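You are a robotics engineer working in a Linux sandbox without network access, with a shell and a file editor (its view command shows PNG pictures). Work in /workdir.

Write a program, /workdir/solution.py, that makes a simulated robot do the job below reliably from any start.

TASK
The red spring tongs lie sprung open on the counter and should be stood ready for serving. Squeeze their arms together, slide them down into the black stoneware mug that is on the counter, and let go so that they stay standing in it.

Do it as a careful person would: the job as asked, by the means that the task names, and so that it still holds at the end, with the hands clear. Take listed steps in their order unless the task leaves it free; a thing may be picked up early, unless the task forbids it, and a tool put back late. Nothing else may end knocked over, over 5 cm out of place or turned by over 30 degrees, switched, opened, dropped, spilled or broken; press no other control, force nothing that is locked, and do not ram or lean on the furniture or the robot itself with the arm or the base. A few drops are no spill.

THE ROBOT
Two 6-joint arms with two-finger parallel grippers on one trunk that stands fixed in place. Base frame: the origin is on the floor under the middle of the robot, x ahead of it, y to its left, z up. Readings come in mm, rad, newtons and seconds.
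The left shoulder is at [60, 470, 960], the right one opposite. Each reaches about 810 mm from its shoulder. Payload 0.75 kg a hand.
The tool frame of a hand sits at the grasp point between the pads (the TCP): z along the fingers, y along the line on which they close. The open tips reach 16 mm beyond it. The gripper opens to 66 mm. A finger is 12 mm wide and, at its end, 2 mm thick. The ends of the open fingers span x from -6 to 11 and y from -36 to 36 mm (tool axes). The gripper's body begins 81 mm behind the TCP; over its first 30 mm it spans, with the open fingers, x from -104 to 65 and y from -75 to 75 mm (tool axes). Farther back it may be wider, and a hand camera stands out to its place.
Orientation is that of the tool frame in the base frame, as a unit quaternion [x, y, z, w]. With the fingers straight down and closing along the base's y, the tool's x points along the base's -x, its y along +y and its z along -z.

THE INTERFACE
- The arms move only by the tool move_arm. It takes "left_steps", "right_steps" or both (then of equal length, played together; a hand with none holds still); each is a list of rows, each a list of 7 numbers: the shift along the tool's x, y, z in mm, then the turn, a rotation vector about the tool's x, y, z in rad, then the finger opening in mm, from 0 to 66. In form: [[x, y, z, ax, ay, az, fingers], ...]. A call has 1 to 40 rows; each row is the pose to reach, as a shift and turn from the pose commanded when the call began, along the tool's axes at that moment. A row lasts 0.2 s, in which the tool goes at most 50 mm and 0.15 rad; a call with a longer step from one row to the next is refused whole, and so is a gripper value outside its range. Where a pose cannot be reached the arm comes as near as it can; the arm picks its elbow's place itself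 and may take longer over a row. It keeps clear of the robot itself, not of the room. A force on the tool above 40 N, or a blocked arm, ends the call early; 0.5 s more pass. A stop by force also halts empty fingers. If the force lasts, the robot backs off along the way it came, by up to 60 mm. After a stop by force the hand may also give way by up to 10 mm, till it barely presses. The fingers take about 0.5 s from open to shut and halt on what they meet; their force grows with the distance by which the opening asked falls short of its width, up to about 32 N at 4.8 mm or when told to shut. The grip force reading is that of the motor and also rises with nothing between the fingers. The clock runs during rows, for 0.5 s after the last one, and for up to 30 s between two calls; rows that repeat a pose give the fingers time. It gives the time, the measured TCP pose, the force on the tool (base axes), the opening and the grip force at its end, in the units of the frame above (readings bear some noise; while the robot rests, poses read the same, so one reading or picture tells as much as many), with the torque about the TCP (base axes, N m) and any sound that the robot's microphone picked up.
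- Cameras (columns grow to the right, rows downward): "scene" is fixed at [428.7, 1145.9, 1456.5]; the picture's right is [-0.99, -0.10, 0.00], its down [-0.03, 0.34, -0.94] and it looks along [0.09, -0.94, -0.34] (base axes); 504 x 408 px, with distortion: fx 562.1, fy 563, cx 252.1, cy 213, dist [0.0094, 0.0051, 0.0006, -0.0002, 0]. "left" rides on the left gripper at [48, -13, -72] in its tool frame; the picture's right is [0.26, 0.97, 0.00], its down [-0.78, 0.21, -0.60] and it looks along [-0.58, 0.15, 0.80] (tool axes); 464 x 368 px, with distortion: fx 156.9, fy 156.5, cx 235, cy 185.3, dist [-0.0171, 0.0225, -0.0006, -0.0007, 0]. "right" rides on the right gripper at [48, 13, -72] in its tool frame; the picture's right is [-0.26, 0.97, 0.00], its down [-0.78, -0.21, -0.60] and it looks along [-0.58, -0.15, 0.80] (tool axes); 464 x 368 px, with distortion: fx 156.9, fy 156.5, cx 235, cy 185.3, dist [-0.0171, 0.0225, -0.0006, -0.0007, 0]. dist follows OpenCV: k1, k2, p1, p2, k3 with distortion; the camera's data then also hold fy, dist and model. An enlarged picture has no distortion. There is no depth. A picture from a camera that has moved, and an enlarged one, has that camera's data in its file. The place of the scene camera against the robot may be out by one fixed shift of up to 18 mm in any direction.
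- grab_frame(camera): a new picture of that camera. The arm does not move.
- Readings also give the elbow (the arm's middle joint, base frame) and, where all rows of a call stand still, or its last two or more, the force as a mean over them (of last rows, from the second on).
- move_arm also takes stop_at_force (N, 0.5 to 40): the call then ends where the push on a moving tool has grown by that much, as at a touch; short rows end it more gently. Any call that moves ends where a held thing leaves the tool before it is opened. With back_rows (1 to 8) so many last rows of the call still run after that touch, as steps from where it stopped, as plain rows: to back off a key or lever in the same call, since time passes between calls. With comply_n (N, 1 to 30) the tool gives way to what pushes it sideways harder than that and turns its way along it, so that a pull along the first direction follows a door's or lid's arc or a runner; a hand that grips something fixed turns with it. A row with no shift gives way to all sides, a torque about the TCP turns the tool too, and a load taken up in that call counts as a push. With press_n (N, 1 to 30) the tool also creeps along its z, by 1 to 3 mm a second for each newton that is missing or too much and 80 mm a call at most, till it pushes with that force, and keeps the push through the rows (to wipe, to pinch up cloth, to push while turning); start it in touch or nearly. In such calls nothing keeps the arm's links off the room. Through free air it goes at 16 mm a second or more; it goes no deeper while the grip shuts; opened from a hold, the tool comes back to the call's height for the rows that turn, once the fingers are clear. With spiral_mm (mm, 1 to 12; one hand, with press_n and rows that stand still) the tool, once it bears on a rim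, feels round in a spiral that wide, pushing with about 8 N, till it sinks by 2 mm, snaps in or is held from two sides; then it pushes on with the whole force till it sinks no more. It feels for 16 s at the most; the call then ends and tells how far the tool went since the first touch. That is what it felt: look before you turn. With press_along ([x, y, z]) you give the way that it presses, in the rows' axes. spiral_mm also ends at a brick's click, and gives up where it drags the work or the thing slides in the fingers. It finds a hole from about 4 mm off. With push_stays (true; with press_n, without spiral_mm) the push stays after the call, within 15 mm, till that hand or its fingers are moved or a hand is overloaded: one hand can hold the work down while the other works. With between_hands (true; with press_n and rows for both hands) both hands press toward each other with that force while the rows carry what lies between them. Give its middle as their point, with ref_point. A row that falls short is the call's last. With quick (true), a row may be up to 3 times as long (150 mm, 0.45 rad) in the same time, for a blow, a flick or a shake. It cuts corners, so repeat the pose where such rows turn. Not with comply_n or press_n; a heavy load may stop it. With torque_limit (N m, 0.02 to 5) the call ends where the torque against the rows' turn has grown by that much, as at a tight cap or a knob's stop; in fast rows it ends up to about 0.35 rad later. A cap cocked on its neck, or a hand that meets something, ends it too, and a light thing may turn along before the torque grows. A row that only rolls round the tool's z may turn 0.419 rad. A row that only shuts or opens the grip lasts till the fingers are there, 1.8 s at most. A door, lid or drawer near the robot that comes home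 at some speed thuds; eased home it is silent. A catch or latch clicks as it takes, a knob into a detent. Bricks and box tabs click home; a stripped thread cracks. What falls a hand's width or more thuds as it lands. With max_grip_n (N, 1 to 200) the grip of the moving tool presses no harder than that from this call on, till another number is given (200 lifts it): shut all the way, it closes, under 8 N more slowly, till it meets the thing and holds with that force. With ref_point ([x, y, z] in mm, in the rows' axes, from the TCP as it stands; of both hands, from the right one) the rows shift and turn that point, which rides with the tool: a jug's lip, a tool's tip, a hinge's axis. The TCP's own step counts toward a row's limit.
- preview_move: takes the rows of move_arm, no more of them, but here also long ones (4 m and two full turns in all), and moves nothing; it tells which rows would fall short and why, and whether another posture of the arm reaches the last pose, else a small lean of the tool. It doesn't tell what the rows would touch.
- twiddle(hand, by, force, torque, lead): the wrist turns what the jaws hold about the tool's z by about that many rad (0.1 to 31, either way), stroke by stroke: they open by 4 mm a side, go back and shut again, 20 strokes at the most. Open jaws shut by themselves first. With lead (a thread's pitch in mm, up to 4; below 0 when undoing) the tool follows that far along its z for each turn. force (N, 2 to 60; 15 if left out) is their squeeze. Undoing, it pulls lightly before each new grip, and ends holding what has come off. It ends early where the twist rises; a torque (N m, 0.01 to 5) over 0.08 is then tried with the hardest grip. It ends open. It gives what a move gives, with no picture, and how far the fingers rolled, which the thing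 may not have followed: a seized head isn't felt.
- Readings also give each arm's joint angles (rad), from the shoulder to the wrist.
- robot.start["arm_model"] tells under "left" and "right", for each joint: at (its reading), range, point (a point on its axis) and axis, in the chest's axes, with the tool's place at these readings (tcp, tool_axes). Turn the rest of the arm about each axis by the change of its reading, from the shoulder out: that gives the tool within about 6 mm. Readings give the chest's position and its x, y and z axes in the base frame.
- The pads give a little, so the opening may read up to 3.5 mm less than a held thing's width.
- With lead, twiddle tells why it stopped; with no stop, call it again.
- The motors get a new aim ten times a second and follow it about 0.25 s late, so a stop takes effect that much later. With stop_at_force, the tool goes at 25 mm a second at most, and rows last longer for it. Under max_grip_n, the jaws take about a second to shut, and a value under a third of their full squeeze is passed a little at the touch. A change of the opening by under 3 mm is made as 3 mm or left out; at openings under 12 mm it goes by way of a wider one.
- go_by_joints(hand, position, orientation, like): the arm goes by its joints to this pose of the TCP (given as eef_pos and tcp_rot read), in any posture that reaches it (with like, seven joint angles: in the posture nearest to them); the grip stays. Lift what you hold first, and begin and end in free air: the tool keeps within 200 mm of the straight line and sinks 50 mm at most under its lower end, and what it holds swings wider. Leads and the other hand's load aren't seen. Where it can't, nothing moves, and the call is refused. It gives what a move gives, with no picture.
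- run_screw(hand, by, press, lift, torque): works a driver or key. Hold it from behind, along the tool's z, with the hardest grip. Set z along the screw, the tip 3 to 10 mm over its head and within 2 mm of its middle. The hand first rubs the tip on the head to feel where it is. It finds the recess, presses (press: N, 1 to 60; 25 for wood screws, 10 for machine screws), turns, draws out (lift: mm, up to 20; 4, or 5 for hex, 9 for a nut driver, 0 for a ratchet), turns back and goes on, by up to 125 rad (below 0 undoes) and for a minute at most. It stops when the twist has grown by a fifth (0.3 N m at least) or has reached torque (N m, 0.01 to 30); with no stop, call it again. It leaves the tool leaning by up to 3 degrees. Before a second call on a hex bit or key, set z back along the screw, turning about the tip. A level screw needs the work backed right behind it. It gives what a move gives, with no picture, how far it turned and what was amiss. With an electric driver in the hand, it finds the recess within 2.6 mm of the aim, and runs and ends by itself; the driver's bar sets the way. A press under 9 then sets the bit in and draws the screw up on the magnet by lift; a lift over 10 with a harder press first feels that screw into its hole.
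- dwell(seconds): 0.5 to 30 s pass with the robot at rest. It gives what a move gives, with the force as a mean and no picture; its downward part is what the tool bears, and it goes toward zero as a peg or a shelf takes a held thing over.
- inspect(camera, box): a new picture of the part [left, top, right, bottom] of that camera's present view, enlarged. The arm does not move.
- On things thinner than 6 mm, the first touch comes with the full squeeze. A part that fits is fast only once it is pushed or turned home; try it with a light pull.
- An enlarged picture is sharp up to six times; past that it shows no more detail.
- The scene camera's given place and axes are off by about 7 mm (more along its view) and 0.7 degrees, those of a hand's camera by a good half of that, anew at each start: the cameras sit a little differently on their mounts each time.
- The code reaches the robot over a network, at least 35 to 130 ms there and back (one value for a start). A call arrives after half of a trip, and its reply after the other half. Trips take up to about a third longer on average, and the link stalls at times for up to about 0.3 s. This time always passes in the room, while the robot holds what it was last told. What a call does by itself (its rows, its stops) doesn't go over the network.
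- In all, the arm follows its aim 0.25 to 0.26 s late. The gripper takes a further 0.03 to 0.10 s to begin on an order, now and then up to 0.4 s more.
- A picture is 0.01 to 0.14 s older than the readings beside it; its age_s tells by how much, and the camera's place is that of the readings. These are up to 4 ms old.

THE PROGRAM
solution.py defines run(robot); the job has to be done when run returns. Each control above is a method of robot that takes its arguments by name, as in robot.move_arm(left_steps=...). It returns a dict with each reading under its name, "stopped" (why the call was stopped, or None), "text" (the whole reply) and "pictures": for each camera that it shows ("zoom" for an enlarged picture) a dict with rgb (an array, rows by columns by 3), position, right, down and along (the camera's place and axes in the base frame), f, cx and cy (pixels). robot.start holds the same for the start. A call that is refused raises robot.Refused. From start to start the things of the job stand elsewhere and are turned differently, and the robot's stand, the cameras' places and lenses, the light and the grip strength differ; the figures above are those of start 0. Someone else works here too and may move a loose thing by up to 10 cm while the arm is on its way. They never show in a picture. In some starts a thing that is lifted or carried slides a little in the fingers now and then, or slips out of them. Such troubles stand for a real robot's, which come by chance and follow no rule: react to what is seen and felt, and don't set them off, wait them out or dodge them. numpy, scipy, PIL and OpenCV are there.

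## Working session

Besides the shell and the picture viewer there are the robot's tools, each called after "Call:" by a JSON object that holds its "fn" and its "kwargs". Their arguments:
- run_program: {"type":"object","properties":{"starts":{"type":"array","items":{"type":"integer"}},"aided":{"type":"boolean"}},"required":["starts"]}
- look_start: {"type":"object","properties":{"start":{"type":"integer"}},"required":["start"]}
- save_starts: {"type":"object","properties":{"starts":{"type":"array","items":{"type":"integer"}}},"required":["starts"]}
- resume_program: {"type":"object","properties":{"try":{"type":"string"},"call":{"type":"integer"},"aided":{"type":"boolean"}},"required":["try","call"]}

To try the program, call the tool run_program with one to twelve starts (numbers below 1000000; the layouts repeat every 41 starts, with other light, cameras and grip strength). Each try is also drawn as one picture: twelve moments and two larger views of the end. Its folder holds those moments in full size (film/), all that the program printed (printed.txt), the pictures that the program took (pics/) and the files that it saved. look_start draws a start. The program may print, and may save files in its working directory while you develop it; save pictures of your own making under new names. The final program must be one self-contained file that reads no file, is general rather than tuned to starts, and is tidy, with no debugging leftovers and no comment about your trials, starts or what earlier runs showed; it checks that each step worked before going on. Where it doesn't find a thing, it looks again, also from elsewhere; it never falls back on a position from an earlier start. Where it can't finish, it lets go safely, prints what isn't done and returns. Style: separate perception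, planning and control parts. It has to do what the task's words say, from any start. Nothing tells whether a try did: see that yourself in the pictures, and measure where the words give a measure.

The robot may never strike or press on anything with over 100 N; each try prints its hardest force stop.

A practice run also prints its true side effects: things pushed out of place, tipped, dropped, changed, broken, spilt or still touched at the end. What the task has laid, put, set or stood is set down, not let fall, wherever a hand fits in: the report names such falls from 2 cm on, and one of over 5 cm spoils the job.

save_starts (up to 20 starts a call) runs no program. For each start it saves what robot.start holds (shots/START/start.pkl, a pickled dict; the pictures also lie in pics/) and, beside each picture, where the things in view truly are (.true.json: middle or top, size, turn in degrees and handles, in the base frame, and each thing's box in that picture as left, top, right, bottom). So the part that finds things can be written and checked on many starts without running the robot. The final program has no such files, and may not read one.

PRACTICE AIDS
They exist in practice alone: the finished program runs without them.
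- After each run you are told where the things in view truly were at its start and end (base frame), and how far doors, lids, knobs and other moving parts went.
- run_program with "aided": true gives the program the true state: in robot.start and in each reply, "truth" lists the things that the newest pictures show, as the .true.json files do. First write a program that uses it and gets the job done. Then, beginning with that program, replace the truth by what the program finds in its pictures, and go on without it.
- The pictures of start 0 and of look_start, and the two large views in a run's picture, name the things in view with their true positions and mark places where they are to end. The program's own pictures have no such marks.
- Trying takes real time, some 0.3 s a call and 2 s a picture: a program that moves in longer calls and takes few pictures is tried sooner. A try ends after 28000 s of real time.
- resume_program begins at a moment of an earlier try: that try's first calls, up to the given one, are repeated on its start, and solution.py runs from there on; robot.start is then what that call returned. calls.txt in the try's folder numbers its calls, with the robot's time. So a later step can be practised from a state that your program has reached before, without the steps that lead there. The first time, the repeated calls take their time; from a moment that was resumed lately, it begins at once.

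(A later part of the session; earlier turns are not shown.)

View /workdir/m.png

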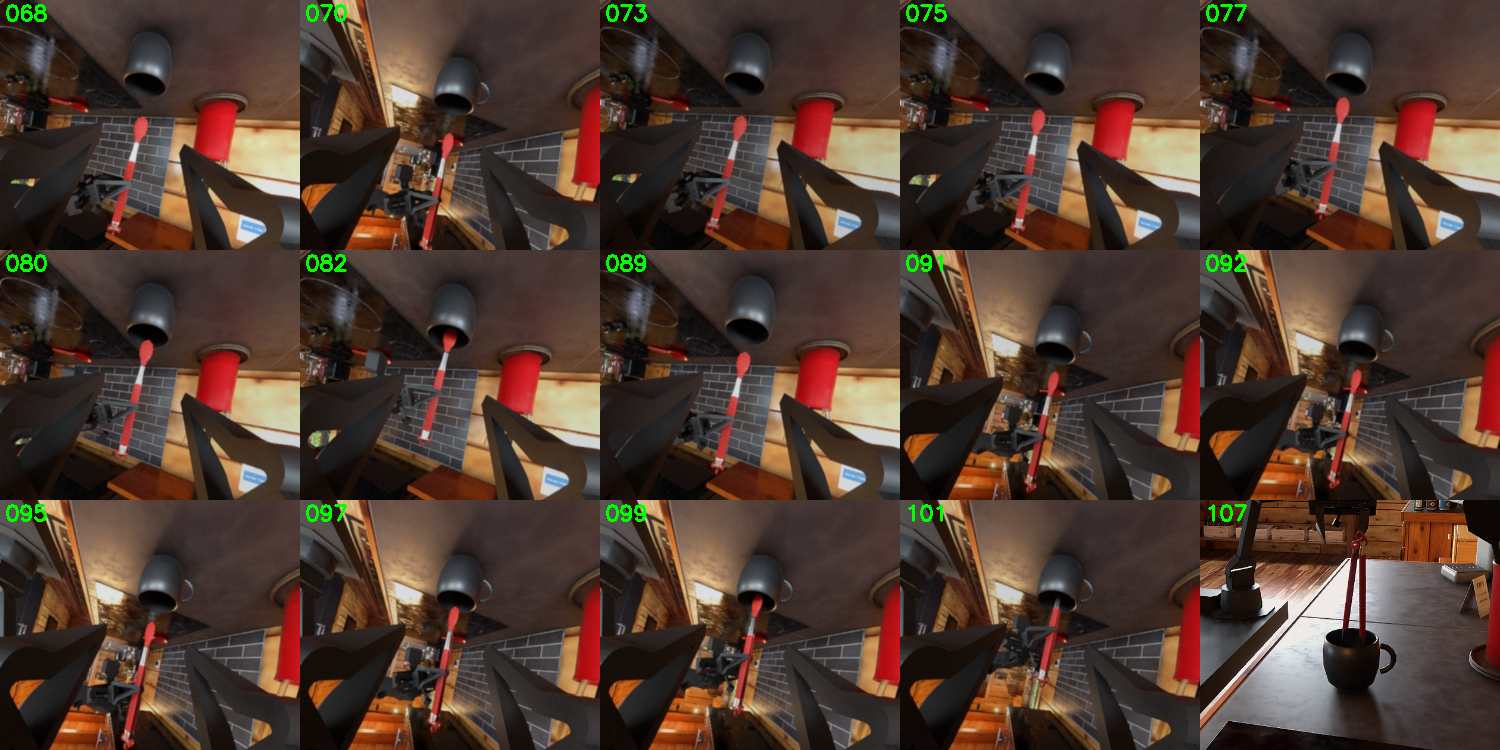

